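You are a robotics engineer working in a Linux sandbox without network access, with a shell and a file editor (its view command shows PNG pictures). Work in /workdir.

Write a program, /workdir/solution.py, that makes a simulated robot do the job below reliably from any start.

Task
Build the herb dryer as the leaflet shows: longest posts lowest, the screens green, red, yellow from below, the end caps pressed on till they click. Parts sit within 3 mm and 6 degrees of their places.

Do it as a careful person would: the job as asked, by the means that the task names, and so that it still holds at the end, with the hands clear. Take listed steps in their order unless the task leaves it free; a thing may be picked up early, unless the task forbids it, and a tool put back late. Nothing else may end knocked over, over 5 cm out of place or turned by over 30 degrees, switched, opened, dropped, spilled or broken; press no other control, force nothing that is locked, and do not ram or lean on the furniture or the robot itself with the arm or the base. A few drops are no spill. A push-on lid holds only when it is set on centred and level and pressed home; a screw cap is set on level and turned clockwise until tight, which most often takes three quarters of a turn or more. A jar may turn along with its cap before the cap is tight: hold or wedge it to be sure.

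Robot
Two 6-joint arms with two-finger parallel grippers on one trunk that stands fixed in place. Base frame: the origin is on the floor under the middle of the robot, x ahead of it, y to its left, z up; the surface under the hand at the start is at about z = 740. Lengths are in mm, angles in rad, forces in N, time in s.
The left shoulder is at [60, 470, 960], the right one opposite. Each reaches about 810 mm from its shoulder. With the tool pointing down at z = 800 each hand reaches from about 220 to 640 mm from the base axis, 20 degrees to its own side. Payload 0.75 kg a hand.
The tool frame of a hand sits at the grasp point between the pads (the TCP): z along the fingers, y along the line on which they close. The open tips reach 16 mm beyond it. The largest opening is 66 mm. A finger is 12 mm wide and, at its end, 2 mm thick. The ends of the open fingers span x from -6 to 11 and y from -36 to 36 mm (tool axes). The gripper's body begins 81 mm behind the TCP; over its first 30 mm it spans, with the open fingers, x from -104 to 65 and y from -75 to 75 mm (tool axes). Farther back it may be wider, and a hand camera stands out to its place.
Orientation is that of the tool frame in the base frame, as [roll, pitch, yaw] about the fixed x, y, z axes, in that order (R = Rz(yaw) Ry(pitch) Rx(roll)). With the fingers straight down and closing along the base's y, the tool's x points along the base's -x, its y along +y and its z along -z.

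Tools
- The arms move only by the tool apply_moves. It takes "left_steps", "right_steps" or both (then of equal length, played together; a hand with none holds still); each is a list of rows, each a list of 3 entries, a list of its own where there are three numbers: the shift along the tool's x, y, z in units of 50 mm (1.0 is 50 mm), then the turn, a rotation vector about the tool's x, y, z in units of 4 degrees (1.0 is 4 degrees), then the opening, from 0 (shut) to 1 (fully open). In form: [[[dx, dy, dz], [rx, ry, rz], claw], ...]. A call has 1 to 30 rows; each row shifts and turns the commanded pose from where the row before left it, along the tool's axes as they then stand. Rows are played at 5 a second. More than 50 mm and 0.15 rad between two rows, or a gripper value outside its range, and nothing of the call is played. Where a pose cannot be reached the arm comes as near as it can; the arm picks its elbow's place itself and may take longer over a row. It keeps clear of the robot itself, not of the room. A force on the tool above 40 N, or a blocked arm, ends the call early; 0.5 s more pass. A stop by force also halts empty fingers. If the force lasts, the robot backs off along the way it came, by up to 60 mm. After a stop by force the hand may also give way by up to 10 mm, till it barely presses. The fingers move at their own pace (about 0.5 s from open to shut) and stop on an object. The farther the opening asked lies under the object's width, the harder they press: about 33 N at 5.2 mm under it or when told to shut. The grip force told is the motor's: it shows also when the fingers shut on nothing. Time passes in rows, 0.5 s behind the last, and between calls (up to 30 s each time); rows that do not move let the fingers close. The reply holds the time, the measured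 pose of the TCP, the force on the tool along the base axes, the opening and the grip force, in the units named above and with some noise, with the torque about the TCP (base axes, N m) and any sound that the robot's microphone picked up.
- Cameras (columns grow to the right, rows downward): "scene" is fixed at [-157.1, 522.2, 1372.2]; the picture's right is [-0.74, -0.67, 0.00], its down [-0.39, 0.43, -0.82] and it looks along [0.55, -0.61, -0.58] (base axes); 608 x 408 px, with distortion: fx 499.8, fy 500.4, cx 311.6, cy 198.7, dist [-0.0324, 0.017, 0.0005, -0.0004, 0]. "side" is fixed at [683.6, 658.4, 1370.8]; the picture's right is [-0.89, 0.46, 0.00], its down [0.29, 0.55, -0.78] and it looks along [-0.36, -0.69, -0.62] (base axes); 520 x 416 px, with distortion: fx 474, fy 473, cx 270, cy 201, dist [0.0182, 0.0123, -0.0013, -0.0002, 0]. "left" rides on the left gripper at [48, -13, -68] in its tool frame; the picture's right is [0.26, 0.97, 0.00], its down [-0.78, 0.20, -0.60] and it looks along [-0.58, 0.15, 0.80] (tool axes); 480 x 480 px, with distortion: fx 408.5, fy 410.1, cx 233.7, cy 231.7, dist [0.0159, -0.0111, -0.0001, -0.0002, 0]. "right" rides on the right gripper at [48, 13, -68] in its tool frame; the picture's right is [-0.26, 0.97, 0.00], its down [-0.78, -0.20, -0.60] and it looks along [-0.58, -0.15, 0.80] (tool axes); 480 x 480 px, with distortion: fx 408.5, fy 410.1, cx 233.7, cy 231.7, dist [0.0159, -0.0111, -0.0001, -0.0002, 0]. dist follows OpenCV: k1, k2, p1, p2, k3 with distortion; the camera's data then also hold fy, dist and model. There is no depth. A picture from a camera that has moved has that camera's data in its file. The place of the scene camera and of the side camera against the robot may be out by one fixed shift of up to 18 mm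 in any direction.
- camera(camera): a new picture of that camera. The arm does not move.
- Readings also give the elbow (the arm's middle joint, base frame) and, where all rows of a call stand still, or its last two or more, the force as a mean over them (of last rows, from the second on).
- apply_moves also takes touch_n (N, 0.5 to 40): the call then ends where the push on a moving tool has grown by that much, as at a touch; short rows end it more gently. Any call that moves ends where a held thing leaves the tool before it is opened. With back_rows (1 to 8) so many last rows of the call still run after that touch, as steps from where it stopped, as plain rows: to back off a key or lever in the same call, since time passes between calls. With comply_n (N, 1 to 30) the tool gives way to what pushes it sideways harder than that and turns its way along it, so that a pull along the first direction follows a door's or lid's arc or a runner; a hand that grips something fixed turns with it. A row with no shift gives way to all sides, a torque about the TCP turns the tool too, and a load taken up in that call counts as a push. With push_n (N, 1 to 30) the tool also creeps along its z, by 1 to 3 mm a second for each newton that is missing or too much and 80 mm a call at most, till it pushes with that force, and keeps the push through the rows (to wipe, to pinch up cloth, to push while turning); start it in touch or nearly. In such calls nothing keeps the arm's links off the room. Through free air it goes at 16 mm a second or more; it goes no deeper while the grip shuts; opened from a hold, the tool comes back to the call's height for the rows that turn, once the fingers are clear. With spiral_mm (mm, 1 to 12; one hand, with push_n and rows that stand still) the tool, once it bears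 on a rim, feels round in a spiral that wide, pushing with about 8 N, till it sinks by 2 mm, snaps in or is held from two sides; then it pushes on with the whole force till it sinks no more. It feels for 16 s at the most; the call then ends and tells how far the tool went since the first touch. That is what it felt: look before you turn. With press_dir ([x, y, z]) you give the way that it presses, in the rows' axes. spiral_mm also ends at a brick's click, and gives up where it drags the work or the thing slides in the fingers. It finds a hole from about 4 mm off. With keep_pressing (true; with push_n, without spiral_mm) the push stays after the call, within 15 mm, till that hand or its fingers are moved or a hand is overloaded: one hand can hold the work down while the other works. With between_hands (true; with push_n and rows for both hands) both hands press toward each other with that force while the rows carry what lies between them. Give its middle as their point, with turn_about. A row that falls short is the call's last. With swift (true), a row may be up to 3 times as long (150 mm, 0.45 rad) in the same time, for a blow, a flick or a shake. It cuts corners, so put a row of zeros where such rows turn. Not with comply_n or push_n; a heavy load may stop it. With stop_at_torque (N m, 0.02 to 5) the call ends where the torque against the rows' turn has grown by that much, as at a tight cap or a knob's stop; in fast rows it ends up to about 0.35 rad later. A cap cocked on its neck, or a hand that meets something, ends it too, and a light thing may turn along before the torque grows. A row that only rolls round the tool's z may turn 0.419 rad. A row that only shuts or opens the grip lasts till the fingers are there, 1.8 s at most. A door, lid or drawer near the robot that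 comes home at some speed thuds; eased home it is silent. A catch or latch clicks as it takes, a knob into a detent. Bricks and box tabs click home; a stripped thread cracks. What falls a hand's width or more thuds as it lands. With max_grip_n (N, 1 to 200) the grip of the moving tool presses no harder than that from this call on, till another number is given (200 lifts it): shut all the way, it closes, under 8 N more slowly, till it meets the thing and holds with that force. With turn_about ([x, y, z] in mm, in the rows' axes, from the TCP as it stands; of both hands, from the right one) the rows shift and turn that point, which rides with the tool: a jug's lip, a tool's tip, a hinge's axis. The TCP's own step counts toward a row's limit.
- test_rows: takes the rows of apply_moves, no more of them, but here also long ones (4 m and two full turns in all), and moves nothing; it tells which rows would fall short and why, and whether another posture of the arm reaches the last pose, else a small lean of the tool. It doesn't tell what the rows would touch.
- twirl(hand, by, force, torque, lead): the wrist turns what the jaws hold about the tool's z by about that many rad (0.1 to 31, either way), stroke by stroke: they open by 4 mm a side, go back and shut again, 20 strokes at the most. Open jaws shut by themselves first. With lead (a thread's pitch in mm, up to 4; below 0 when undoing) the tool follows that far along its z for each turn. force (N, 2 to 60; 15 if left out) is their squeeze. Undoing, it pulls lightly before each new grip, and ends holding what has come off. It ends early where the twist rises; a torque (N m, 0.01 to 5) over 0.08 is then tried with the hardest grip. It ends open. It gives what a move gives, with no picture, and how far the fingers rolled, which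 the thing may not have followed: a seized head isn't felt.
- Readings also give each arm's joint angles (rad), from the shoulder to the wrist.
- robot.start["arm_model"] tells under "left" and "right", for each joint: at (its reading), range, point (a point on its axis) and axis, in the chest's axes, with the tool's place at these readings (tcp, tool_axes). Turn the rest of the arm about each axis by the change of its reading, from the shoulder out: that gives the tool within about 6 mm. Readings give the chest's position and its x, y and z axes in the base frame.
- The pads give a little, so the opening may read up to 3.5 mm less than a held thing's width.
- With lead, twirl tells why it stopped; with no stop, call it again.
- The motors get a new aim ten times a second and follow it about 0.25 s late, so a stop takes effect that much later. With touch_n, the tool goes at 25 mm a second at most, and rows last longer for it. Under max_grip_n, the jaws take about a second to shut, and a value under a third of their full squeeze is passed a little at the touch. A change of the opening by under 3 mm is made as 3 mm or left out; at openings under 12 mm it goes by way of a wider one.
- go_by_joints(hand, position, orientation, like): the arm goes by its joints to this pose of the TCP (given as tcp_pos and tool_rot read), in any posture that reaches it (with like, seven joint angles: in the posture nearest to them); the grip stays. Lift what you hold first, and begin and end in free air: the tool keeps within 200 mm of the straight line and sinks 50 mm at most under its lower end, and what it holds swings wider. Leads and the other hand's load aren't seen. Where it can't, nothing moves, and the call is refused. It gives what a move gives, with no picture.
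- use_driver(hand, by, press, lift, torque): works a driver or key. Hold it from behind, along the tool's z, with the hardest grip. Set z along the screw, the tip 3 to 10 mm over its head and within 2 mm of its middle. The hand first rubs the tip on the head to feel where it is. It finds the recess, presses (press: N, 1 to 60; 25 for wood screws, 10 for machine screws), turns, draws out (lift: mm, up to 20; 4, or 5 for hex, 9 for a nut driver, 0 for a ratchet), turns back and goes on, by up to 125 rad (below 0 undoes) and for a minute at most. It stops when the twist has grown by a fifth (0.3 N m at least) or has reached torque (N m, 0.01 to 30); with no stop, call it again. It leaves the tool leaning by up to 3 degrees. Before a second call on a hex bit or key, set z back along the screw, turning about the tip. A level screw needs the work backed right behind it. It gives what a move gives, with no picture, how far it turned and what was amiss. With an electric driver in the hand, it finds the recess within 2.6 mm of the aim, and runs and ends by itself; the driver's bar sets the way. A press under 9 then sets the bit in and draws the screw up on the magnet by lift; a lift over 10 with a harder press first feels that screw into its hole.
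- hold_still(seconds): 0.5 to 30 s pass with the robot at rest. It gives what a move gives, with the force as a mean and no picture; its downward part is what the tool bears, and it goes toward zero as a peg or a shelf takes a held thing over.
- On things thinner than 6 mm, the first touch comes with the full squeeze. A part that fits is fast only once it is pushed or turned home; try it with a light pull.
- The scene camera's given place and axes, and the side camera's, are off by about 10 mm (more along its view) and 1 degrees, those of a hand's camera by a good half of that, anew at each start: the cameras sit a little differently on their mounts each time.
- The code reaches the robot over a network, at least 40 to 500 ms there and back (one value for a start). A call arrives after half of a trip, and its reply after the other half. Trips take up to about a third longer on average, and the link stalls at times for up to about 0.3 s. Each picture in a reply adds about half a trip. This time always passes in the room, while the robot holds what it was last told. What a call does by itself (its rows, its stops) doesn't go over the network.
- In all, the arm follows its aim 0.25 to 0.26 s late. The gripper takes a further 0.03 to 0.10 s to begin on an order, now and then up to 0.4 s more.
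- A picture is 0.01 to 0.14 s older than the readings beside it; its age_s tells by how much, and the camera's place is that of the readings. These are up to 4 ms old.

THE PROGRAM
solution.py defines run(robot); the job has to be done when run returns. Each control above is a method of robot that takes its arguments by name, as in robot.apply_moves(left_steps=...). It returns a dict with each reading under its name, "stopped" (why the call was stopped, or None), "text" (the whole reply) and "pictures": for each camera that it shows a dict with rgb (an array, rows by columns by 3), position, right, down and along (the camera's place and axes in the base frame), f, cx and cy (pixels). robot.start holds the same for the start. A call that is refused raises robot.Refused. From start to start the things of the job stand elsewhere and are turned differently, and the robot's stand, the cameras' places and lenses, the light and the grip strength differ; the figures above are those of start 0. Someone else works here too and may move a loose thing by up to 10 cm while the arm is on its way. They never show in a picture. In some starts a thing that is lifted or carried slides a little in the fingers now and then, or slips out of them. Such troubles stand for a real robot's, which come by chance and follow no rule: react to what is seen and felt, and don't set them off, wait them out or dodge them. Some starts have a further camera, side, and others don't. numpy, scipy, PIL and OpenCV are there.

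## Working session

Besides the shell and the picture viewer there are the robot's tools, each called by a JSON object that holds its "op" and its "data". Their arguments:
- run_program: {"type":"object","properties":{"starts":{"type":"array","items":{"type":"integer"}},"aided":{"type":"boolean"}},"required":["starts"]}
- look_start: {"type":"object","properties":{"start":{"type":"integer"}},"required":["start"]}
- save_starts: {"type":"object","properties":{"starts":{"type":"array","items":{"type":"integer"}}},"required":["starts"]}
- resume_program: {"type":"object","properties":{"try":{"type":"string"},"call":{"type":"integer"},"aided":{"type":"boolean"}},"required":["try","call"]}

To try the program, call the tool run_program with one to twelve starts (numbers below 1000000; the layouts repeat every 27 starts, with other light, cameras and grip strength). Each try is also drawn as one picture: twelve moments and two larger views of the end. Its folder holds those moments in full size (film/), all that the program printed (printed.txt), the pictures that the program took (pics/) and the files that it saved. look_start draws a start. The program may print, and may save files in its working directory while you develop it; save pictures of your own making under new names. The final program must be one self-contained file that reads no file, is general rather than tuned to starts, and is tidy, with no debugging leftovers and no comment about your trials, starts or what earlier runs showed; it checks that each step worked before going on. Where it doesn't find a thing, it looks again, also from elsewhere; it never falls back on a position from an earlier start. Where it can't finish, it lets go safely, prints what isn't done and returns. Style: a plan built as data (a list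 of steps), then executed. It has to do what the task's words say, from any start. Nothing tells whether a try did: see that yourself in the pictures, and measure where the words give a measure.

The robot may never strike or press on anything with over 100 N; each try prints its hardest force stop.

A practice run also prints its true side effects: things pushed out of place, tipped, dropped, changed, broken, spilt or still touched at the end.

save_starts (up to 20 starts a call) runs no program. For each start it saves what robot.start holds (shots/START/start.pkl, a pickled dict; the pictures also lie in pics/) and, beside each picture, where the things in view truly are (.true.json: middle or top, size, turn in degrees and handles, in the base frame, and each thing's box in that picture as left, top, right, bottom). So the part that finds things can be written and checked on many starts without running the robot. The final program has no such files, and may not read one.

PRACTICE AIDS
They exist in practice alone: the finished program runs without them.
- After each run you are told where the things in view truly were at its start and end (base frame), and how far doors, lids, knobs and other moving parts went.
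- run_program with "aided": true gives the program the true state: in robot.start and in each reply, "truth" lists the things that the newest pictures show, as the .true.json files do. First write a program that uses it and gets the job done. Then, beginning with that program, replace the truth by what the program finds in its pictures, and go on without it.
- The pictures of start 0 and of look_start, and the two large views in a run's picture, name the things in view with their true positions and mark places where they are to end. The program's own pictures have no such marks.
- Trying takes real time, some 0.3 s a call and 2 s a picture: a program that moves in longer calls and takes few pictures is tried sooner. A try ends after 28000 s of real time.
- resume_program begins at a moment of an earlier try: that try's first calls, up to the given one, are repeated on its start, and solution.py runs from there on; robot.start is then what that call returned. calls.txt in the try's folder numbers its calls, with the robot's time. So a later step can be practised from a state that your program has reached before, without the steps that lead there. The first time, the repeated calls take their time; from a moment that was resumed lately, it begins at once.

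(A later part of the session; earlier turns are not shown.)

```bash
cd /workdir; cat mod/e_plan.py mod/g_hand.py
```

```text
# ---------------------------------------------------------------- planning grasps and ways

FAR = 25.0      # gaps wider than this count as free
DECK = [box((-300, -700, 600), (185, 700, 845))] + [cylinder(80, 0, 1000, at * [1, 1, 0]) for at in SHOULDER.values()]


def least_gaps(T, spheres, solids, floor=TABLE):
    """For each pose, how near its balls (shared, or a set for each pose) come to the solids."""
    centres = (T[:, None, :3, :3] @ spheres[..., :3, None])[..., 0] + T[:, None, :3, 3]
    radii = np.broadcast_to(spheres[..., 3], centres.shape[:2]).ravel()
    centres = centres.reshape(-1, 3)
    gaps = np.minimum(centres[:, 2] - radii - floor, FAR)
    if solids:
        low = np.flatnonzero(centres[:, 2] - radii < max(top_of(solid) for solid in solids) + FAR)
        x, y, z = centres[low].T
        reach = radii[low] + FAR
        least, most = centres[low].min(0, initial=1e4) - 70, centres[low].max(0, initial=-1e4) + 70
        for solid in solids:
            middle, extent = solid.pose[:3, 3], np.abs(solid.pose[:3, :3]) @ solid.half
            if (middle + extent < least).any() or (middle - extent > most).any():
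                continue
            near = low[(np.abs(x - middle[0]) < extent[0] + reach) & (np.abs(y - middle[1]) < extent[1] + reach)
                       & (z < middle[2] + extent[2] + reach)]
            gaps[near] = np.minimum(gaps[near], gap_to(solid, centres[near]) - radii[near])
    return gaps.reshape(len(T), spheres.shape[-2])


def opened(hand, opening):
    spheres, opens = GRIPPER[hand]
    return spheres + np.asarray(opening)[..., None, None] * opens[:, None] * [0, 1, 0, 0]


GRIPPER = {hand: gripper_balls(hand) for hand in SIDE}
ALLOWANCE = np.clip((16 - GRIPPER["left"][0][:, 2]) / 6, 0.8, 6)      # the least gap that each ball must keep


def crowding(gaps):
    """The cost of coming near things; infinite at a touch."""
    least = gaps.min(-1)
    return np.where(least > 0, 12 / (2.5 + np.abs(least)), np.inf)


def posture_cost(q):
    margin = joint_margin(q)
    q = np.nan_to_num(q)
    cost = (0.06 / (0.02 + np.abs(margin)) + 0.25 / (0.05 + np.abs(q[..., 4]))
            + 0.35 / np.maximum(q[..., 2] - 0.2, 0.01) + 0.5 * np.abs(q[..., 3]) + 0.15 * np.abs(q[..., 5]))
    return np.where(margin > 0.02, cost, np.inf)


def way_in(T):
    """The direction from which the open fingers come down on a part."""
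    return unit(UP - T[..., :3, 1] * T[..., 2:3, 1])


def stations(arm, kind, pose, grasps, solids, rise=40):
    """For each grasp of a part at this pose: the cost and the angles of the best posture from which it can rise."""
    spins = np.radians(np.arange(0, 360, 10 if abs(pose[2, 2]) > 0.5 else 5) if kind.round else [0])
    T = (pose @ frame(turn(2, spins)))[None] @ grasps.pose[:, None]
    grasp, spin = np.nonzero((T[..., 2, 2] < -0.2) & (np.abs(T[..., 2, 1]) < 0.55))
    T = T[grasp, spin]
    q = np.stack([arm.solve(T, bend) for bend in (1, -1)], 1)
    raised = np.stack([arm.solve(shifted(T, rise * UP), bend) for bend in (1, -1)], 1)
    cost = (posture_cost(q) + posture_cost(raised)) / 2 + 5 * T[:, 2:3, 1] ** 2
    cost[np.nan_to_num(np.abs(raised - q).max(-1)) > 0.5] = np.inf
    for height in (0, 8, 18, 35):
        left = np.flatnonzero(np.isfinite(cost).any(1))
        for some in (left[first:first + 400] for first in range(0, len(left), 400)):
            at = shifted(T[some], height * way_in(T[some]))
            gaps = least_gaps(at, opened(arm.hand, grasps.opening[grasp[some]]), solids) - ALLOWANCE
            cost[some] += crowding(gaps)[:, None] * (0.2 if height else 1)
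    left, (spheres, opens) = np.isfinite(cost), GRIPPER[arm.hand]
    as_read = forward(arm.hand, q[left])      # the robot minds its deck by the readings
    cost[left] += crowding(least_gaps(as_read, spheres[opens == 0], DECK, 0))
    costs, postures = np.full((len(grasps.cost), len(spins), 2), np.inf), np.zeros((len(grasps.cost), len(spins), 2, 6))
    costs[grasp, spin], postures[grasp, spin] = cost, np.nan_to_num(q)
    best = np.arange(len(costs)), costs.reshape(len(costs), -1).argmin(1)
    return costs.reshape(len(costs), -1)[best], postures.reshape(len(costs), -1, 6)[best]


def forearm_gaps(arm, q, solids):
    """For each posture, how near the forearm comes to the solids."""
    elbow, wrist, _ = links(arm.hand, q + arm.offsets)
    centres = wrist[:, None] + np.linspace(0.15, 1, 6)[:, None] * (elbow - wrist)[:, None] + arm.base
    spheres = np.concatenate([centres, np.full(centres.shape[:2] + (1,), 38.0)], -1)
    return least_gaps(frame(p=np.zeros((len(q), 3))), spheres, solids).min(1)


# ---------------------------------------------------------------- one hand at work

ROUND_WEIGHTS = np.array([25, 25, 4, 1, 1, 0.5])       # how much an error of turn and of place counts
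FRAME_WEIGHTS = np.array([50, 50, 80, 1, 1, 0.5])
PROBES = np.array([(0, 0, 0)] * 3 + [(1.2 * np.cos(a), 1.2 * np.sin(a), 0) for a in 2.5 * np.arange(7)])
WIDE = 22.0     # the gap that an arm keeps while it swings


class Hand(Arm):
    """An arm with its camera and the part that it holds."""

    def __init__(self, robot, hand, site):
        super().__init__(robot, hand)
        self.eye = Eye(self)
        self.site, self.part, self.held, self.grasp, self.pinched = site, None, None, None, None

    def body(self, margin=0):
        """The arm as solids; the gripper's come last."""
        elbow, wrist, _ = links(self.hand, self.q)
        limbs = [box(p - 42, p + 42) for p in np.linspace(elbow, wrist, 5) + self.base]
        gap = self.width / 2
        gripper = [box((-110, -75, -200), (65, 75, -70)), box((-32, -gap - 24, -70), (30, gap + 24, -18)),
                   box((-16, -gap - 13, -18), (19, gap + 13, 16))]
        return [solid._replace(half=solid.half + margin) for solid in limbs + moved_solids(self.pose(), gripper)]

    def gaps(self, path, solids):
        """For each posture, how near the arm and its load come to the solids."""
        spheres = opened(self.hand, self.opening)
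        if self.part:
            load = self.part.kind.balls
            spheres = np.vstack([spheres, np.c_[apply(self.held, load[:, :3]), load[:, 3]]])
        return np.minimum(least_gaps(self.pose(path), spheres, solids).min(1), forearm_gaps(self, path, solids))

    def exits(self, q, solids):
        """Joint paths from posture q into free air: straight up, and then with the arm drawn in."""
        rising, found = [q], []
        while len(rising) < 9:
            higher = self.solve_near(shifted(self.pose(rising[-1]), 25 * UP), rising[-1])
            if joint_margin(higher) < 0.01 or np.abs(higher - rising[-1]).max() > 0.3:
                break
            rising.append(higher)
        for count in range(1, len(rising) + 1):
            drawn_in = rising[count - 1] + np.arange(1, 13)[:, None] * [0, -0.08, 0.04, 0, 0, 0]
            path = np.vstack([rising[:count], drawn_in[joint_margin(drawn_in) > 0.01]])
            gaps = self.gaps(path, solids)
            fine = np.minimum.accumulate(gaps) > min(gaps[0], 8) - 1
            found += [path[:end] for end in range(count, len(path) + 1, 3) if fine[end - 1] and gaps[end - 1] > WIDE]
        return sorted(found, key=len)[:12] + found[-3:]

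    def route(self, start, goal, solids):
        """The shortest way out, across and in that keeps well clear of the solids, or None."""
        pairs = product(self.exits(start, solids), self.exits(goal, solids))
        for out, back in sorted(pairs, key=lambda pair: sum(map(len, pair))):
            count = int(np.abs(back[-1] - out[-1]).max() / 0.04) + 2
            if self.gaps(np.linspace(out[-1], back[-1], count), solids).min() > WIDE:
                return out, back[::-1]
        return None

    def travel(self, *goals):
        """Goes to the first of these postures to which there is a free way."""
        solids = self.site.solids() + self.other.body()
        way = next(filter(None, (self.route(self.q, goal, solids) for goal in goals)), None)
        if not way:
            raise NoWay("the %s arm has no free way" % self.hand)
        up, down = way
        if len(up) > 1:
            self.follow(up[1:])
        self.swing(down[0])
        if len(down) > 1:
            self.follow(down[1:])

    def travel_over(self, q, heights, way=UP):
        """Goes to the first of these heights over a posture that can be reached."""
        goals = [self.solve_near(shifted(self.pose(q), height * way), q) for height in heights]
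        self.travel(*(goal for goal in goals if joint_margin(goal) > 0.01 and np.abs(goal - q).max() < 1))

    def park(self):
        side = SIDE[self.hand]
        q = inverse(self.hand, frame(turn(2, -0.3 * side) @ turn(1, np.pi), [330, 420 * side, 1070]))
        if distance(self.q, q) > 0.2:
            self.travel(q)

    def vantages(self, target, ranges, keep_out=()):
        """Postures in free air from which the camera looks at the target."""
        heading = np.arctan2(*(target - SHOULDER[self.hand])[1::-1])
        away, tilt, yaw, roll = np.array(list(product(ranges, np.arange(-0.2, 1, 0.22), (-0.9, -0.45, 0, 0.45, 0.9),
                                                      (-1.2, -0.6, 0, 0.6, 1.2)))).T
        R = turn(2, heading + yaw) @ turn(1, np.pi - tilt) @ turn(2, roll)
        sight = apply(self.eye.mount, away[:, None] * unit([0, -0.12, 1]))
        q = self.solve(frame(R, target - (R @ sight[..., None])[..., 0]), 1)
        q = q[(joint_margin(q) > 0.1) & (np.abs(q[:, 3]) < 1.5) & (q[:, 4] > 0.2)]
        return q[self.gaps(q, self.site.solids() + self.other.body() + list(keep_out)) >= FAR]

    def watch(self, goal):
        """Goes to where the camera has the best view of the other hand's load and of what it is set on."""
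        keep_out = [box(goal[:3, 3] - [95, 120, 60], goal[:3, 3] + [95, 120, 70])] + self.other.body(25)
        options = self.vantages(goal[:3, 3] + 15 * UP, (210, 260, 320), keep_out)
        points = np.vstack([apply(goal, CORNERS + z * UP) for z in (-20, 5, 25, 60)])
        costs = []
        for q in options:
            camera = self.pose(q) @ self.eye.mount
            away = camera[:3, 3] - goal[:3, 3]
            costs.append(distance(away) / 80 + 8 * abs(unit(away)[2] - 0.62) + 0.3 * posture_cost(q)
                         - 0.4 * self.eye.would_show(camera, points, self.other.body()[-2:]).sum())
        self.grip(FULL_OPENING)
        self.travel(*options[np.argsort(costs)[:4]])

    def settle(self, held, goal, weights, within):
        """Trims the arm's place until the pose that rides on the tool is near enough to its goal."""
        for _ in range(3):
            if distance(weights * motion(self.pose() @ held, goal)) < within:
                return
            self.trim(held, goal, weights)

    def find_part(self, part, spread):
        """Fits a part that should lie under the fingers; if it does not show there, looks again from farther up."""
        for again in (False, True):
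            if again:
                self.rise()
            view = self.eye.look()
            fit = first_good(part.find(locate, view, wider * np.array(spread), self.site.blockers(part))
                             for wider in (1, 0.4, 2.2))
            LOG_('pick', fit.share, fit.seen, fit.pose[:3, 3] - part.pose[:3, 3])
            if fit.share >= 0.55 or fit.seen <= 15 and not again:
                return fit
        raise Trouble("the %s is not where it was seen" % part.kind.name)

    def pick(self, part, grasp, q):
        """Looks closely at a part, grips it and lifts it. A lying part swivels into line with the closing fingers."""
        T, spread = self.pose(q), [0.012, 0.012, 0.04, 3, 3, 0.7]
        self.travel_over(q, (45, 35), way_in(T))
        self.grip(grasp.opening + 10)
        fit = self.find_part(part, spread)
        self.opening = grasp.opening
        if fit.seen < 30:
            self.go(shifted(T, 18 * way_in(T)), 12)
            fit = self.find_part(part, spread)
        if fit.share >= 0.55:
            part.pose, T = fit.pose, fit.pose @ inv(part.pose) @ T
        self.go(shifted(T, 14 * way_in(T)), 12)
        self.go(shifted(T, 2 * way_in(T)), 6)
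        self.settle(np.eye(4), T, np.array([20, 20, 20, 1, 1, 0.7]), 1.5)
        LOG_('at', between(T, self.pose())[3:])
        self.grip(0, max_grip_n=part.kind.squeeze)
        self.order("hold_still", seconds=0.5)
        lying, along, across = lies(part.kind, part.pose), part.pose[:3, 2], self.pose()[:3, 1]
        skew = np.arctan(along @ across / (np.cross(along, UP) @ across)) if lying else 0
        if not -4.5 < self.width - grasp.width < 2 + 15 * abs(skew):
            self.let_go(grasp.opening)
            raise Trouble("the fingers missed the %s" % part.kind.name)
        self.part, self.held, self.grasp = part, inv(self.pose()) @ part.swivelled(skew), grasp
        self.site.loose.remove(part)
        self.pinched = (inv(self.pose()) @ T)[:3, 3] + [3.5, 0, 8]
        self.held[1, 3] -= self.pinched[1]
        self.pinched[1] = 0
        self.go(shifted(self.pose(), 35 * UP), 10)
        LOG_('width', self.width, skew)
        if part.kind.round:
            self.held = inv(self.pose()) @ self.find_load(self.eye.look(), 0.5 if lying else 1)

    def load(self):
        return self.pose() @ self.held

    def find_load(self, view, slack, blockers=()):
        """The pose of the held part in a picture; it may have slid in the fingers."""
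        pivot = frame(p=self.pinched)
        model = about(inv(self.held) @ pivot, self.part.kind.outline)
        spread = np.array([0.03, 0.08, 0.03, 2.5, 0.7, 2.5] if self.part.kind.round else [0.05, 0.08, 0.03, 3, 3, 3])
        blurs = (6, 4, 4, 2.5, 2.5, 1.5, 1.5)
        fit = first_good(locate(view, model, self.pose() @ pivot, wider * spread, blockers, blurs)
                         for wider in (slack, 1.5, 3))
        LOG_('load', fit.share, fit.seen, between(self.pose() @ pivot, fit.pose) * [57, 57, 57, 1, 1, 1])
        if fit.share < 0.5:
            raise Trouble("the %s does not show in the hand" % self.part.kind.name)
        return fit.pose @ inv(pivot) @ self.held

    def find_goal(self, view, goal, blockers):
        """Where a goal on the dryer lies in a picture."""
        bearing = self.site.bearing()
        fit = locate(view, assembly(bearing, goal), goal, [0.005, 0.005, 0.01, 2, 2, 1.5],
                     blockers + self.site.blockers(*bearing))
        LOG_('goal', fit.share, fit.seen, fit.pose[:3, 3] - goal[:3, 3], np.degrees(between(goal, fit.pose)[:3]))
        if fit.share < 0.3 and fit.seen > 60:
            raise Trouble("the dryer is not where it was seen")
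        return fit.pose if fit.share > 0.5 else goal

    def sight(self, goal, slack=0.6):
        """Measures the load and its goal, a round part by this hand's camera and a frame by the other's."""
        kind = self.part.kind
        view, gripper = (self.eye.look(), []) if kind.round else (self.other.eye.look(), self.body()[-3:])
        seen = self.find_load(view, slack, gripper)
        there = self.find_goal(view, goal, gripper + moved_solids(seen, kind.solids))
        if kind.round:
            self.held = inv(self.pose()) @ seen
            return self.facing(frame(goal[:3, :3], there[:3, 3]))
        self.held = inv(self.pose()) @ goal @ inv(there) @ seen
        return goal

    def facing(self, goal):
        """The goal, turned about its axis as the held part is if that part is round."""
        if not self.part.kind.round:
            return goal
        R = goal[:3, :3].T @ self.load()[:3, :3]
        return goal @ frame(turn(2, np.arctan2(R[1, 0] - R[0, 1], R[0, 0] + R[1, 1])))

    def carry(self, pose, step=20.0, free=True):
        self.go(pose @ inv(self.held), step, free)

    def sunk(self, goal):
        """How far the held part is down over its pins."""
        return goal[2, 3] + self.part.kind.pin - self.load()[2, 3]

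    def seat(self, place, q):
        """Threads the held part onto its pins, trying round the aim until it goes down."""
        kind, pin = self.part.kind, self.part.kind.pin
        weights = ROUND_WEIGHTS if kind.round else FRAME_WEIGHTS
        self.travel_over(q, pin + np.array([35, 25, 17]))
        if not kind.round:
            self.other.watch(place)
            self.sight(place, 1)
        for aside in PROBES:
            if distance(between(self.facing(place) @ inv(self.held), self.pose(q))[:3]) > 0.35:
                raise Trouble("the %s has turned in the fingers" % kind.name)
            self.carry(shifted(self.facing(place), (pin + 10) * UP), 8)
            goal = shifted(self.sight(place), aside)
            self.carry(shifted(goal, (pin + 5) * UP))
            self.settle(self.held, shifted(goal, (pin + 3.5) * UP), weights, 1.3)
            LOG_("hover", int(distance(aside) > 0), OFF_(goal, self.load()))
            if self.sunk(goal) < -9:
                raise Trouble("something is in the way of the %s" % kind.name)
            for depth, promising in ((3, -9), (7, 1.5), (8, 2.5), (9, 4)):
                self.trim(self.held, shifted(goal, (pin - depth) * UP), weights, free=False)
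                LOG_('  down', OFF_(goal, self.load()), self.force)
                if not promising < self.sunk(goal) < 4:
                    break
            if self.sunk(goal) >= 4:
                self.carry(shifted(goal, -UP), 6, free=False)
                for _ in range(2):
                    if self.sunk(goal) < pin - 2:
                        self.trim(self.held, shifted(goal, -UP), weights, free=False)
                LOG_('  seat', OFF_(goal, self.load()), self.force)
                goal = self.sight(place)
                LOG_('  seen', OFF_(goal, self.load()))
                if self.sunk(goal) > min(5, pin - 6):
                    return
        raise Trouble("the %s does not go onto its pins" % kind.name)

    def set_down(self, pose, q):
        """Lowers the held part to a free spot and lets go of it."""
        self.travel_over(q, (40, 30))
        if self.part.kind.round:
            self.held = inv(self.pose()) @ self.find_load(self.eye.look(), 0.6)
        pose = self.facing(pose)
        self.carry(shifted(pose, 12 * UP), 10)
        self.carry(shifted(pose, 2 * UP), 4, free=False)
        for _ in range(2):
            self.trim(self.held, shifted(pose, -0.5 * UP), np.array([30, 30, 30, 0.4, 0.4, 1]), free=False)
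            LOG_('  set', motion(pose, self.load()) * [57, 57, 57, 1, 1, 1], self.force)
        self.leave(self.site.loose, shifted(pose, motion(pose, self.load())[3:] * [1, 1, 0]))

    def abandon(self):
        """Lowers the held part till it meets something, and lets go of it there."""
        for _ in range(20):
            gap = self.gaps(self.q[None], self.site.solids())[0]
            if gap < 2:
                break
            self.go(shifted(self.pose(), -gap * UP), 10, free=False)
        self.leave(self.site.loose, self.load())

    def leave(self, parts, pose):
        """Lets go of the held part, which now belongs to `parts` and stands at this pose."""
        self.part.pose = pose
        parts.append(self.part)
        self.part = None
        self.let_go(self.grasp.opening)

    def let_go(self, opening):
        self.grip(opening)
        self.rise()

    def rise(self):
        T = self.pose()
        self.go(shifted(T, 45 * way_in(T)), 10)

    def press(self, cap, q):
        """Presses a cap home with the shut fingertips, aiming anew until it clicks."""
        self.travel_over(q, (25, 15))
        for _ in range(3):
            self.grip(40)
            fit = self.find_part(cap, [0.01, 0.01, 0.01, 2, 2, 1.5])
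            T = shifted(self.pose(q), (fit.pose - cap.pose)[:3, 3] * (fit.share >= 0.55))
            self.grip(0)
            self.go(shifted(T, 7 * UP), 10)
            self.settle(np.eye(4), shifted(T, 2 * UP), np.array([10, 10, 4, 1, 1, 0.5]), 1.2)
            self.go(shifted(T, -HOVER * UP), 3, free=False)
            LOG_('touch', motion(T, self.pose())[3:], self.force)
            self.bear_down(lambda: cap.clicked)
            self.go(shifted(self.pose(), 30 * UP), 10)
            if cap.clicked:
                return
        raise Trouble("an end cap did not click")
```

```bash
cd /workdir; cat mod/h_choose.py; cat sv.py t57.py; cat exp/common.py exp/full.py
```

```text
# ---------------------------------------------------------------- choosing hand, part and grasp

Move = namedtuple("Move", "cost hand part grasp pick place pose")
Reach = namedtuple("Reach", "cost q")
AWKWARD, RELAY_COST = 14.0, 25.0
SKEWS = (0.2, -0.2, 0.35, -0.35)


def cheapest(moves):
    return min(moves, key=lambda move: move.cost, default=Move(np.inf, *[None] * 6))


def shortlist(options, count):
    """For each hand that has any, its best grasps with their costs."""
    lists = []
    for hand, grasps, reach in options:
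        best = np.argsort(reach.cost + grasps.cost)[:min(count, np.isfinite(reach.cost).sum())]
        lists += [(hand, chosen(grasps, best), chosen(reach, best))] if len(best) else []
    return lists


class Chooser:
    """Weighs the ways to bring a part somewhere; with `whim` above zero it also takes less obvious ones.
    `goals` holds for each kind the places on the dryer that are still empty, in their order."""

    def __init__(self, hands, site, goals, rng, whim):
        self.hands, self.site, self.goals, self.rng, self.whim = hands, site, goals, rng, whim

    def reach(self, hand, part, pose, grasps, solids=None):
        solids = (solids or self.site.solids(part)) + moved_solids(pose, part.kind.solids)
        return Reach(*stations(hand, part.kind, pose, grasps, solids))

    def picks(self, part, solids=None, skew=0):
        """For each hand, what its grasps of the part cost where it is now, with the fingers askew by this angle."""
        grasps, solids = part.kind.grasps(lies(part.kind, part.pose)), (solids or self.site.solids(part)) + part.solids
        pose = part.swivelled(skew)
        return [(hand, grasps, Reach(*stations(hand, part.kind, pose, grasps, solids))) for hand in self.hands]

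    def threading(self, kind, goal, lying):
        """For each hand, what it costs to set a part on the goal in each grasp."""
        grasps, options = kind.grasps(lying), []
        usable, solids = np.isfinite(grasps.threading), self.site.solids() + moved_solids(goal, kind.solids)
        for hand in self.hands:
            cost, q = grasps.threading.astype(float), np.zeros((len(usable), 6))
            more, q[usable] = stations(hand, kind, goal, chosen(grasps, usable), solids, kind.pin + 22)
            cost[usable] += more
            options.append((hand, grasps, Reach(cost, q)))
        return options

    def move(self, hand, part, grasps, picks, places, pose):
        cost = (picks.cost + places.cost + grasps.cost + 0.3 * distance(picks.q, places.q)
                + self.whim * self.rng.random(len(picks.q)))
        best = cost.argmin()
        return Move(cost[best], hand, part, chosen(grasps, best), picks.q[best], places.q[best], pose)

    def later_solids(self, part):
        """What will stand round a part when its turn has come."""
        plate, earlier = self.site.dryer[0].pose, list(self.goals)[:list(self.goals).index(part.kind)]
        tower = box((*-Frame.half, -1), (*Frame.half, self.goals[part.kind][0][2, 3] - PLATE_TOP))
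        used_up = [other for other in self.site.loose if other.kind in earlier]
        return self.site.solids(part, *used_up) + moved_solids(plate, [tower])

    def next_move(self, kind):
        """The move to the first goal that leaves the best parts for the other goals, or one that prepares for it."""
        parts = [part for part in self.site.loose if part.kind is kind]
        if not parts:
            raise Trouble("no %s is to be seen" % kind.name)
        parts = list(filter(self.site.is_on_dryer, parts)) or parts
        picks, moves = [self.picks(part) for part in parts], []
        for goal in self.goals[kind][:len(parts)]:
            places = {lying: self.threading(kind, goal, lying) for lying in {lies(kind, part.pose) for part in parts}}
            moves.append([cheapest(self.move(hand, part, grasps, pick, place, goal)
                                   for (hand, grasps, pick), (*_, place) in zip(options, places[lies(kind, part.pose)]))
                          for part, options in zip(parts, picks)])
        costs = np.minimum([[move.cost for move in row] for row in moves], RELAY_COST)
        costs[0] = 1.1 * costs[0] + [100 * (not within_reach(options)) for options in picks]
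        best = linear_sum_assignment(costs)[1][0]
        move = moves[0][best]
        if not within_reach(picks[best]):
            move = self.make_way(parts[best])
        elif move.cost > AWKWARD:
            move = cheapest([move._replace(cost=move.cost + 4), self.relay(parts[best])])
        if np.isinf(move.cost):
            raise Trouble("no hand can bring the %s to its place" % kind.name)
        return move

    def relay(self, part, away_from=None, skew=0):
        """The move that sets a part down where it can be gripped anew and taken to its goal, at the cost of both."""
        kind, goal, later = part.kind, self.goals[part.kind][0], self.later_solids(part)
        count = 12 if kind.round else 1000
        firsts = shortlist(self.picks(part, skew=skew), count)
        seconds = {lying: shortlist(self.threading(kind, goal, lying), count) for lying in {False, kind.round}}
        away_from, best = away_from or part, cheapest([])
        for tight, pose in self.site.free_poses(part)[:400]:
            if distance(pose[:3, 3], away_from.pose[:3, 3]) < (40 if away_from is part else 130):
                continue
            first = cheapest(self.move(hand, part, grasps, pick, self.reach(hand, part, pose, grasps), pose)
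                             for hand, grasps, pick in firsts)
            if tight + first.cost + 6 < best.cost:
                second = cheapest(
                    self.move(hand, part, grasps, self.reach(hand, part, pose, grasps, later), place, goal)
                    for hand, grasps, place in seconds[lies(kind, pose)])
                total = tight + first.cost + min(second.cost, RELAY_COST + 10 * lies(kind, pose))
                best = cheapest([best, first._replace(cost=total)])
        LOG_('relay', best.cost)
        return best

    def make_way(self, part):
        """The move that clears away a neighbour which keeps the hands from a part, or else takes the part askew."""
        others = sorted((other for other in self.site.loose if other is not part),
                        key=lambda other: distance(other.middle, part.middle))
        for group in [[other] for other in others[:4]] + [others[:2], others[:3]]:
            if within_reach(self.picks(part, self.site.solids(part, *group))):
                move = self.relay(group[0], part)
                if np.isfinite(move.cost):
                    return move
        skews = [skew for skew in SKEWS if lies(part.kind, part.pose) and within_reach(self.picks(part, skew=skew))]
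        return cheapest(self.relay(part, skew=skew) for skew in skews[:2] if abs(skew) == abs(skews[0]))

    def fetch(self):
        """The move that brings in a part to which the growing dryer would bar the way, if there is one."""
        for part in self.site.loose:
            if part.kind.round and not within_reach(self.picks(part, self.later_solids(part))):
                move = self.relay(part)
                if np.isfinite(move.cost):
                    return move
        return None

    def put_down(self, hand):
        """The move that sets the held part down again; if the fingers would meet the mat first, from just over it."""
        part, grasps = hand.part, grasp_table([hand.grasp._replace(pose=inv(hand.held))])
        free = self.site.free_poses(part)[:400]
        for over in (0, 5, 12):
            poses = [(tight + 3 * lies(part.kind, pose), shifted(pose, over * UP)) for tight, pose in free]
            move = cheapest(self.move(hand, part, grasps, Reach(cost, hand.q[None]),
                                      Reach(*stations(hand, part.kind, pose, grasps, self.site.solids())), pose)
                            for cost, pose in poses)
            if np.isfinite(move.cost):
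                return move
        raise Trouble("there is no room for the %s" % part.kind.name)

    def press(self, cap):
        """The hand and the posture that press a cap best."""
        grasps = CAP.presses()
        options = [(hand, self.reach(hand, cap, cap.pose, grasps)) for hand in self.hands]
        move = cheapest(self.move(hand, cap, grasps, reach, reach, cap.pose) for hand, reach in options)
        if np.isinf(move.cost):
            raise Trouble("no hand reaches the top of an end cap")
        return move


def within_reach(options):
    return any(np.isfinite(reach.cost).any() for _, _, reach in options)
from lib import *
import lib
NM={'long post':LONG,'medium post':MEDIUM,'short post':SHORT,'green drying screen':GREEN,'red drying screen':RED,'yellow drying screen':YELLOW,'muslin cover':COVER,'end cap':CAP}
_L={}
def logof(run):
    if run not in _L: _L.clear(); _L[run]=pickle.load(open(f'runs/{run}/log.pkl','rb'))
    return _L[run]
def survey(run,n=0):
    L=logof(run); S,plate,truth,cal=pickle.load(open(f'runs/{run}/survey.pkl','rb')); V=[]
    for i,pose,free,grey in S[n]:
        h,p=list(L[i-1][2]['pictures'].items())[0]; v=View(p); v.pose,v.free,v.grey,v.hand,v.index=pose,free,grey,h,i; V.append(v)
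    return V,plate,truth
def crops(V,p,r=45,n=6,size=150,part=None):
    out=[]
    for v in sorted(V,key=lambda v:distance(v.pose[:3,3],p)):
        px=v.project(np.array([p],float))
        if v.shows(px)[0] and len(out)<n:
            w=r*v.focal[0]/distance(v.pose[:3,3],p); s=size/(2*w); M=np.array([[s,0,size/2-s*px[0,0]],[0,s,size/2-s*px[0,1]]])
            im=cv2.warpAffine((255*(np.clip(v.image,0,255)[...,::-1]/255)**0.8).astype(np.uint8),M,(size,size),flags=cv2.INTER_CUBIC)
            if part is not None:
                T=inv(v.pose)@part.pose
                for u in v.pixels(apply(T,part.kind.outline(inv(T)[:3,3]).points)): cv2.circle(im,tuple(np.round(M@[*u,1]).astype(int).tolist()),0,(0,255,0),-1)
            out.append(im)
    return out+[np.zeros((size,size,3),np.uint8)]*(n-len(out))
KN={k.name:k for k in KINDS+(PLATE,)}
def snaps(run): return pickle.load(open(f'runs/{run}/snaps.pkl','rb'))
def load_job(run,n):
    """The Job as it was at snapshot n of a run (it cannot move)."""
    S=snaps(run)[n]
    class R:
        class Refused(Exception): pass
        start=pickle.load(open('shots/0/start.pkl','rb'))
    job=Job(R(),make_plan()); s=job.site
    def P(x):
        if not x: return None
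        p=Part(KN[x[0]],x[1]); p.clicked=x[2]; return p
    s.mat=None if S['mat'] is None else Part(MAT_SLAB,S['mat']); s.dryer=[P(x) for x in S['dryer']]; s.loose=[P(x) for x in S['loose']]
    s.racks,s.room,s.keep_out,s.unsure=S['racks'],None if S['room'] is None else S['room'].astype(np.float32),[Solid(*x) for x in S['keep_out']],S['unsure']
    for h,d in zip(job.hands,S['hands']):
        d=dict(d); h.eye.mount=d.pop('mount'); h.eye.greys=d.pop('greys'); h.part=P(d.pop('part')); g=d.pop('grasp'); h.grasp=g and Grasps(*g); h.__dict__.update(d)
    job.finished={x for x in job.steps if x.kind is None}
    return job
def view_at(run,i):
    """The job of the snapshot before call i, and the hand and view of the picture that was call i."""
    S=snaps(run); n=max(k for k,s in enumerate(S) if s['call']<i); job=load_job(run,n); L=logof(run)
    name,p=list(L[i-1][2]['pictures'].items())[0]; h=job.hands[name=='right']; h.note(L[i-2][2])
    v=View(p); v.q,v.width,v.grey=h.q,h.width,np.median(h.eye.greys,axis=0); h.eye.place(v); return job,h,v
from sv import *
import sys
ims=[]
for run,ns in (('024_start65',(0,)),('024_start66',(0,)),('024_start74',(0,)),('024_start79',(0,)),('019_start60',(0,))):
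    job=load_job(run,3); mat=job.site.mat.pose; V=sum((survey(run,n)[0] for n in ns),[])
    X,Y=np.meshgrid(np.arange(400,120,-1.),np.arange(600,-600,-1.),indexing='ij'); P=apply(mat,np.c_[X.ravel(),Y.ravel(),0*X.ravel()-12]); S=[]
    for v in V:
        px=v.project(P); c=v.at(v.image,px); c[~v.shows(px)]=np.nan; S.append(c)
    im=np.nan_to_num(np.nanmedian(S,0)).reshape(X.shape+(3,))[...,::-1].clip(0,255).astype(np.uint8).copy()
    for y in range(-500,501,100): cv2.line(im,(600-y,0),(600-y,12),(0,255,255),1); cv2.putText(im,str(y),(603-y,12),0,.4,(0,255,255),1)
    for x in (170,238,300): cv2.line(im,(0,400-x),(30,400-x),(0,255,255),1); cv2.putText(im,str(x),(32,404-x),0,.4,(0,255,255),1)
    ims.append(im)
cv2.imwrite('v/a.png',np.vstack(ims))


import pickle, traceback
np.set_printoptions(precision=1, suppress=True, linewidth=200)
LOG, TEXT, FITS = [], [], {}
def OFF_(a, b): return motion(a, b) * [57, 57, 57, 1, 1, 1]
def LOG_(*a):
    if len(a) == 1 and a[0] is None: return
    TEXT.append('%4d %6.1f ' % (len(LOG), next((r['time'] for _, _, r in LOG[::-1] if 'time' in r), 0)) + ' '.join('%.2f' % x if isinstance(x, (float, np.floating)) else str(x) for x in a))
class Spy:
    def __init__(s, robot): s.robot, s.start, s.Refused = robot, robot.start, robot.Refused
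    def __getattr__(s, name):
        def call(**k):
            r = getattr(s.robot, name)(**k); LOG.append((name, k, r))
            extra = [l for l in r['text'].split('\n') if any(w in l.lower() for w in ('sound', 'click', 'thud', 'heard'))]
            if r['stopped'] or extra: LOG_('!!', name, r['stopped'], extra)
            return r
        return call
_align = View.align
def _spy_align(self, *a, **k):
    self.last = None; f = _align(self, *a, **k)
    if self.last is not None:
        FITS.setdefault(getattr(self, 'index', 0), []).append([np.float32(x) for x in self.last[:3]])
    return f
View.align = _spy_align
def dump():
    pickle.dump(LOG, open('log.pkl', 'wb')); open('log.txt', 'w').write('\n'.join(TEXT) + '\n')
    pickle.dump(FITS, open('fits.pkl', 'wb'))
TRUE_KINDS = {k.name: k for k in (LONG, MEDIUM, SHORT)}
TRUE_KINDS.update({'green drying screen': GREEN, 'red drying screen': RED, 'yellow drying screen': YELLOW, 'muslin cover': COVER})
def true_things(robot):
    out = []
    for t in robot.start['truth']:
        if t['name'] not in TRUE_KINDS: continue
        k = TRUE_KINDS[t['name']]; c = np.array(t['centre'], float)
        if t['tilt'] > 45:
            R = turn(2, np.radians(t['yaw'])) @ turn(1, np.pi / 2); out.append([k, frame(R, c - R[:, 2] * k.height / 2)])
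        else: out.append([k, frame(p=[c[0], c[1], t['foot_top_z'][0]])])
    off = [p for k, p in out if k is GREEN][0][:3, 3] - [360, 265, 760]
    for x, y in ((330, -118), (330, -66), (330, -14), (333, 141)): out.append([CAP, frame(p=off + [x, y, 752])])
    return out, off
def truth_near(reply, kind, p):
    c = [t for t in reply.get('truth', []) if TRUE_KINDS.get(t['name'], CAP) is kind]
    if not c: return None
    t = min(c, key=lambda t: distance(t['centre'], p)); return np.array(t['centre']) - p, t['tilt'], t['foot_top_z']
SURVEYS = []
_look = Eye.look
def _spy_look(self):
    v = _look(self); v.index = len(LOG); return v
Eye.look = _spy_look
SNAPS = []
_visit_all = Job.visit_all
def _spy_visit_all(self, options):
    views = _visit_all(self, options); SURVEYS.append([(v.index, v.pose, v.free, v.grey) for v in views]); LOG_('views', len(SURVEYS) - 1, len(views)); return views
Job.visit_all = _spy_visit_all
def snapshot(job, why):
    P = lambda p: p and (p.kind.name, p.pose.copy(), p.clicked); s = job.site
    SNAPS.append(dict(why=why, call=len(LOG), mat=s.mat and s.mat.pose, dryer=[P(p) for p in s.dryer], loose=[P(p) for p in s.loose], racks=s.racks,
        room=None if s.room is None else s.room.astype(np.float16), keep_out=[tuple(x) for x in s.keep_out], unsure=s.unsure,
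        hands=[dict(q=h.q, aim=h.aim, offsets=h.offsets, base=h.base, held=h.held, width=h.width, opening=h.opening, pinched=h.pinched, lag=h.lag.copy(), way=h.way,
                    part=P(h.part), grasp=h.grasp and tuple(h.grasp), mount=h.eye.mount, greys=[np.median(h.eye.greys or [np.ones(3)], axis=0)]) for h in job.hands]))
_do = Job.do
def _spy_do(self, step):
    snapshot(self, 'before %s %s' % (step.action, step.kind and step.kind.name))
    try: _do(self, step)
    except Exception as e:
        snapshot(self, 'after %r' % e); raise
Job.do = _spy_do
_dump = dump
def dump():
    _dump(); pickle.dump(SNAPS, open('snaps.pkl', 'wb'))
def run(robot):
    robot = Spy(robot); job = None
    try:
        job = Job(robot, make_plan()[:NSTEPS]); execute(job); job.stand_back()
    except Exception as e:
        LOG_(traceback.format_exc()); print('EXC', repr(e)[:200])
    finally:
        print('done', sum(map(job.done, job.steps)), 'of', len(job.steps))
        dump(); pickle.dump((SURVEYS, job.site.dryer[0].pose if job.site.dryer else None, robot.start.get('truth'), {h.hand: (h.offsets, h.base, h.eye.mount) for h in job.hands}), open('survey.pkl', 'wb'))
NSTEPS = 99
```

```bash
cd /workdir; export OMP_NUM_THREADS=1; cat lib.py | head -20; time python t57.py; cat mod/d_xcalib.py | head -150
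```

```text
# offline helpers
import glob,pickle,json,time,sys
for f in sorted(glob.glob('/workdir/mod/*.py')): exec(compile(open(f).read(),f,'exec'))
np.set_printoptions(precision=2,suppress=True,linewidth=200)
def drawfit(v,s=1.5,gamma=0.7,last=None):
    im=(255*(np.clip(v.image,0,255)[...,::-1]/255)**gamma).astype(np.uint8); im[~v.free]=(im[~v.free]*0.6+[60,0,0]).astype(np.uint8)
    im=cv2.resize(im,None,fx=s,fy=s,interpolation=cv2.INTER_CUBIC)
    for l in (last or ([v.last] if hasattr(v,'last') else [])):
        for p,m,c in zip(*l[:3]): cv2.circle(im,tuple(np.round((p+.5)*s-.5).astype(int).tolist()),1,(0,255,0) if abs(m)<1 and c>2 else (0,0,255),-1)
    return im
def sheet(ims,cols,name='v/a.png'):
    h=max(i.shape[0] for i in ims); w=max(i.shape[1] for i in ims); M=np.zeros(((len(ims)+cols-1)//cols*h,cols*w,3),np.uint8)
    for k,i in enumerate(ims): M[k//cols*h:k//cols*h+i.shape[0],k%cols*w:k%cols*w+i.shape[1]]=i
    cv2.imwrite(name,M)
Part.upright=property(lambda s:s.pose[2,2]>0.95)
def OFF_(a, b): return motion(a, b) * [57, 57, 57, 1, 1, 1]
def LOG_(*a): pass


# ---------------------------------------------------------------- the hand cameras

Sighting = namedtuple("Sighting", "q pose root")
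CALIBRATION_SPREAD = np.array([0.06, 0.008, 0.008, 0.04, 0.04, 0.04, 40, 40, 15, 0.006, 0.006, 0.006, 6, 6, 6])


def grid(*ranges):
    """All combinations of the values from -limit to limit, for each (limit, step)."""
    axes = [np.arange(-int(limit / step), int(limit / step) + 1) * step for limit, step in ranges]
    return np.stack(np.meshgrid(*axes, indexing="ij"), -1).reshape(-1, len(axes))


def about(pivot, outline_from):
    """The same model with `pivot` as its origin."""
    return lambda eye: carried(inv(pivot), outline_from(apply(pivot, eye)))


def best_match(view, T, outline, blur):
    return T[np.argmax(merits([(view, outline, np.eye(4))], T, blur))]


def sighting(q, pose, information, noise):
    loosened = np.linalg.solve(np.eye(6) + information * np.repeat(noise, 3) ** 2, information)
    values, vectors = np.linalg.eigh((loosened + loosened.T) / 2)
    return Sighting(q, pose, np.sqrt(np.maximum(values, 0))[:, None] * vectors.T)


class Eye:
    """A hand camera. From its sightings of the fingers and the plate it calibrates itself and its arm."""

    def __init__(self, arm):
        self.arm = arm
        self.blank = View(arm.robot.start["pictures"][arm.hand])
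        self.told_mount = self.mount = inv(arm.pose()) @ self.blank.pose
        mask_fingers(self.blank, self.mount, FULL_OPENING)
        self.of_fingers, self.of_plate, self.greys = [], [], []
        self.errors = np.zeros(15)

    def look(self):
        arm = self.arm
        arm.order("hold_still", seconds=0.7)
        view = View(arm.robot.camera(camera=arm.hand)["pictures"][arm.hand])
        view.q, view.width, view.grey = arm.q, arm.width, np.median(self.greys or [np.ones(3)], axis=0)
        self.place(view)
        return view

    def place(self, view):
        view.pose = self.arm.pose(view.q) @ self.mount
        mask_fingers(view, self.mount, view.width)

    def would_show(self, camera, points, solids):
        """Which points a picture from this pose of the camera would show."""
        return self.blank.shows(self.blank.pixels(apply(inv(camera), points))) & ~hidden(camera[:3, 3], points, solids)

    def sight_fingers(self, view):
        """Finds the camera's place on the gripper from the edges of the open fingers."""
        view.free, view.fields = np.ones_like(view.free), {}
        outline = carried(inv(self.mount), finger_outline(view.width))
        start = np.eye(4)
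        if not self.of_fingers:
            start = best_match(view, frame(p=grid((15, 0.8), (15, 0.8), (14, 2))), thinned(outline, 50), 3)
        fit = view.align(lambda eye: outline, np.eye(4), [0.008] * 3 + [8] * 3, (8, 6, 4, 3, 2, 2), start)
        if fit.share > 0.6:
            self.of_fingers.append(sighting(None, self.mount @ inv(fit.pose), fit.information, (0.001, 0.15)))
            self.calibrate()
        view.fields = {}
        self.place(view)

    def sight_plate(self, view, plate):
        """Finds the camera's pose from the plate; true if it showed well."""
        model = about(inv(plate) @ view.pose, PLATE.outline)
        if not self.of_plate:
            found = find_plate(view)
            if found is None:
                return False
            start = found @ inv(plate) @ view.pose
        else:
            outline = thinned(model(np.zeros(3)), 120)
            start = best_match(view, frame(rot(grid((0.09, 0.006), (0.09, 0.006), (0.06, 0.02)))), outline, 2.5)
            middle = frame(p=(inv(view.pose) @ plate)[:3, 3])
            sight = view, carried(inv(middle), outline), start @ middle
            start = start @ middle @ climb([sight], [0.02, 0.02, 0.015, 2, 2, 6], (2.5, 2.5, 1.5, 1.5)) @ inv(middle)
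        fit = view.align(model, start, [0.08] * 3 + [30] * 3, (5, 4, 3, 2, 2))
        if fit.share < 0.65 or fit.seen < 100:
            return False
        self.of_plate.append(sighting(view.q, view.pose @ inv(fit.pose), fit.information, (0.0007, 0.2)))
        self.calibrate()
        self.place(view)
        pixels = view.project(apply(plate, np.c_[grid((40, 20), (60, 20)), np.zeros(35)]))
        self.greys += list(view.at(view.image, pixels)[view.shows(pixels)])
        return True

    def misses(self, errors):
        mount, misses = self.told_mount @ nudge(errors[9:]), [errors / CALIBRATION_SPREAD]
        misses += [s.root @ between(mount, s.pose) for s in self.of_fingers]
        if self.of_plate:
            q, poses, roots = (np.array(column) for column in zip(*self.of_plate))
            cameras = shifted(forward(self.arm.hand, q + errors[:6]), errors[6:9]) @ mount
            misses.append((roots @ between(cameras, poses)[..., None]).ravel())
        return np.concatenate(misses)

    def drop_outliers(self):
        """Forgets the sightings of the plate that disagree with the rest."""
        while self.of_plate:
            misses = distance(self.misses(self.errors)[-6 * len(self.of_plate):].reshape(-1, 6))
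            LOG_('cal', self.arm.hand, len(self.of_fingers), misses, np.degrees(self.errors[:6]), self.errors[6:9])
            if misses.max() < 12:
                return
            del self.of_plate[misses.argmax()]
            self.calibrate()

    def calibrate(self):
        for loss in ("linear", "soft_l1"):
            self.errors = least_squares(self.misses, self.errors, x_scale=CALIBRATION_SPREAD, loss=loss, f_scale=2).x
        self.arm.offsets, self.arm.base = self.errors[:6], self.errors[6:9]
        self.mount = self.told_mount @ nudge(self.errors[9:])


def find_plate(view):
    """The plate's pose in the camera's axes, or None."""
    spots = grid((260, 6), (420, 6)) + [520, 0]
    spots = np.vstack([np.c_[spots, np.full(len(spots), PLATE_TOP + z)] for z in (-30, 0, 30)])
    brightness = view.image.mean(2)
    plain = cv2.blur(np.abs(view.field(0)), (9, 9)) < 0.12
    grey = (plain & (np.ptp(view.image, axis=2) < 0.25 * brightness)
            & (brightness < 1.2 * np.median(brightness[view.free])))
    middle = np.c_[grid((36, 18), (36, 18)), np.zeros(25)]
    pixels = view.pixels(apply(inv(view.pose), spots[:, None] + middle))
    shown = view.shows(pixels)
    spots = spots[(shown.sum(1) > 18) & ((shown & view.at(grey, pixels)).sum(1) > 0.8 * shown.sum(1))]
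    outline, found = joined(rectangle(*PLATE.half, 0, 22)), []
    for yaw in np.radians(np.arange(-90, 90, 6) if len(spots) else []):
        T = inv(view.pose) @ frame(turn(2, yaw), spots)
        sums, lengths = view.match(T, outline, 4)
        merits = sums / (lengths + 8)
        for _ in range(3):
            best = merits.argmax()
            found.append((merits[best], T[best]))
            merits[distance(spots[:, :2], spots[best, :2]) < 60] = -1
    found.sort(key=lambda candidate: -candidate[0])
    near = [T @ climb([(view, thinned(PLATE.outline(inv(T)[:3, 3]), 120), T)], [0.05, 0.05, 0.04, 8, 8, 12],
                      (4, 4, 2.5, 2.5, 1.5, 1.5)) for _, T in found[:5]]
    fits = [view.align(PLATE.outline, T, [0.08] * 3 + [30] * 3, (5, 4, 3, 2, 2)) for T in near]
    fits = [fit for fit in fits if fit.share > 0.74 and fit.seen > 130]
    if not fits:
        return None
    T = max(fits, key=lambda fit: fit.share).pose
    return T if (view.pose @ T)[0, 0] > 0 else T @ frame(turn(2, np.pi))/workdir/t57.py:9: RuntimeWarning: All-NaN slice encountered
  im=np.nan_to_num(np.nanmedian(S,0)).reshape(X.shape+(3,))[...,::-1].clip(0,255).astype(np.uint8).copy()

real	0m8.581s
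user	0m6.962s
sys	0m1.229s
```

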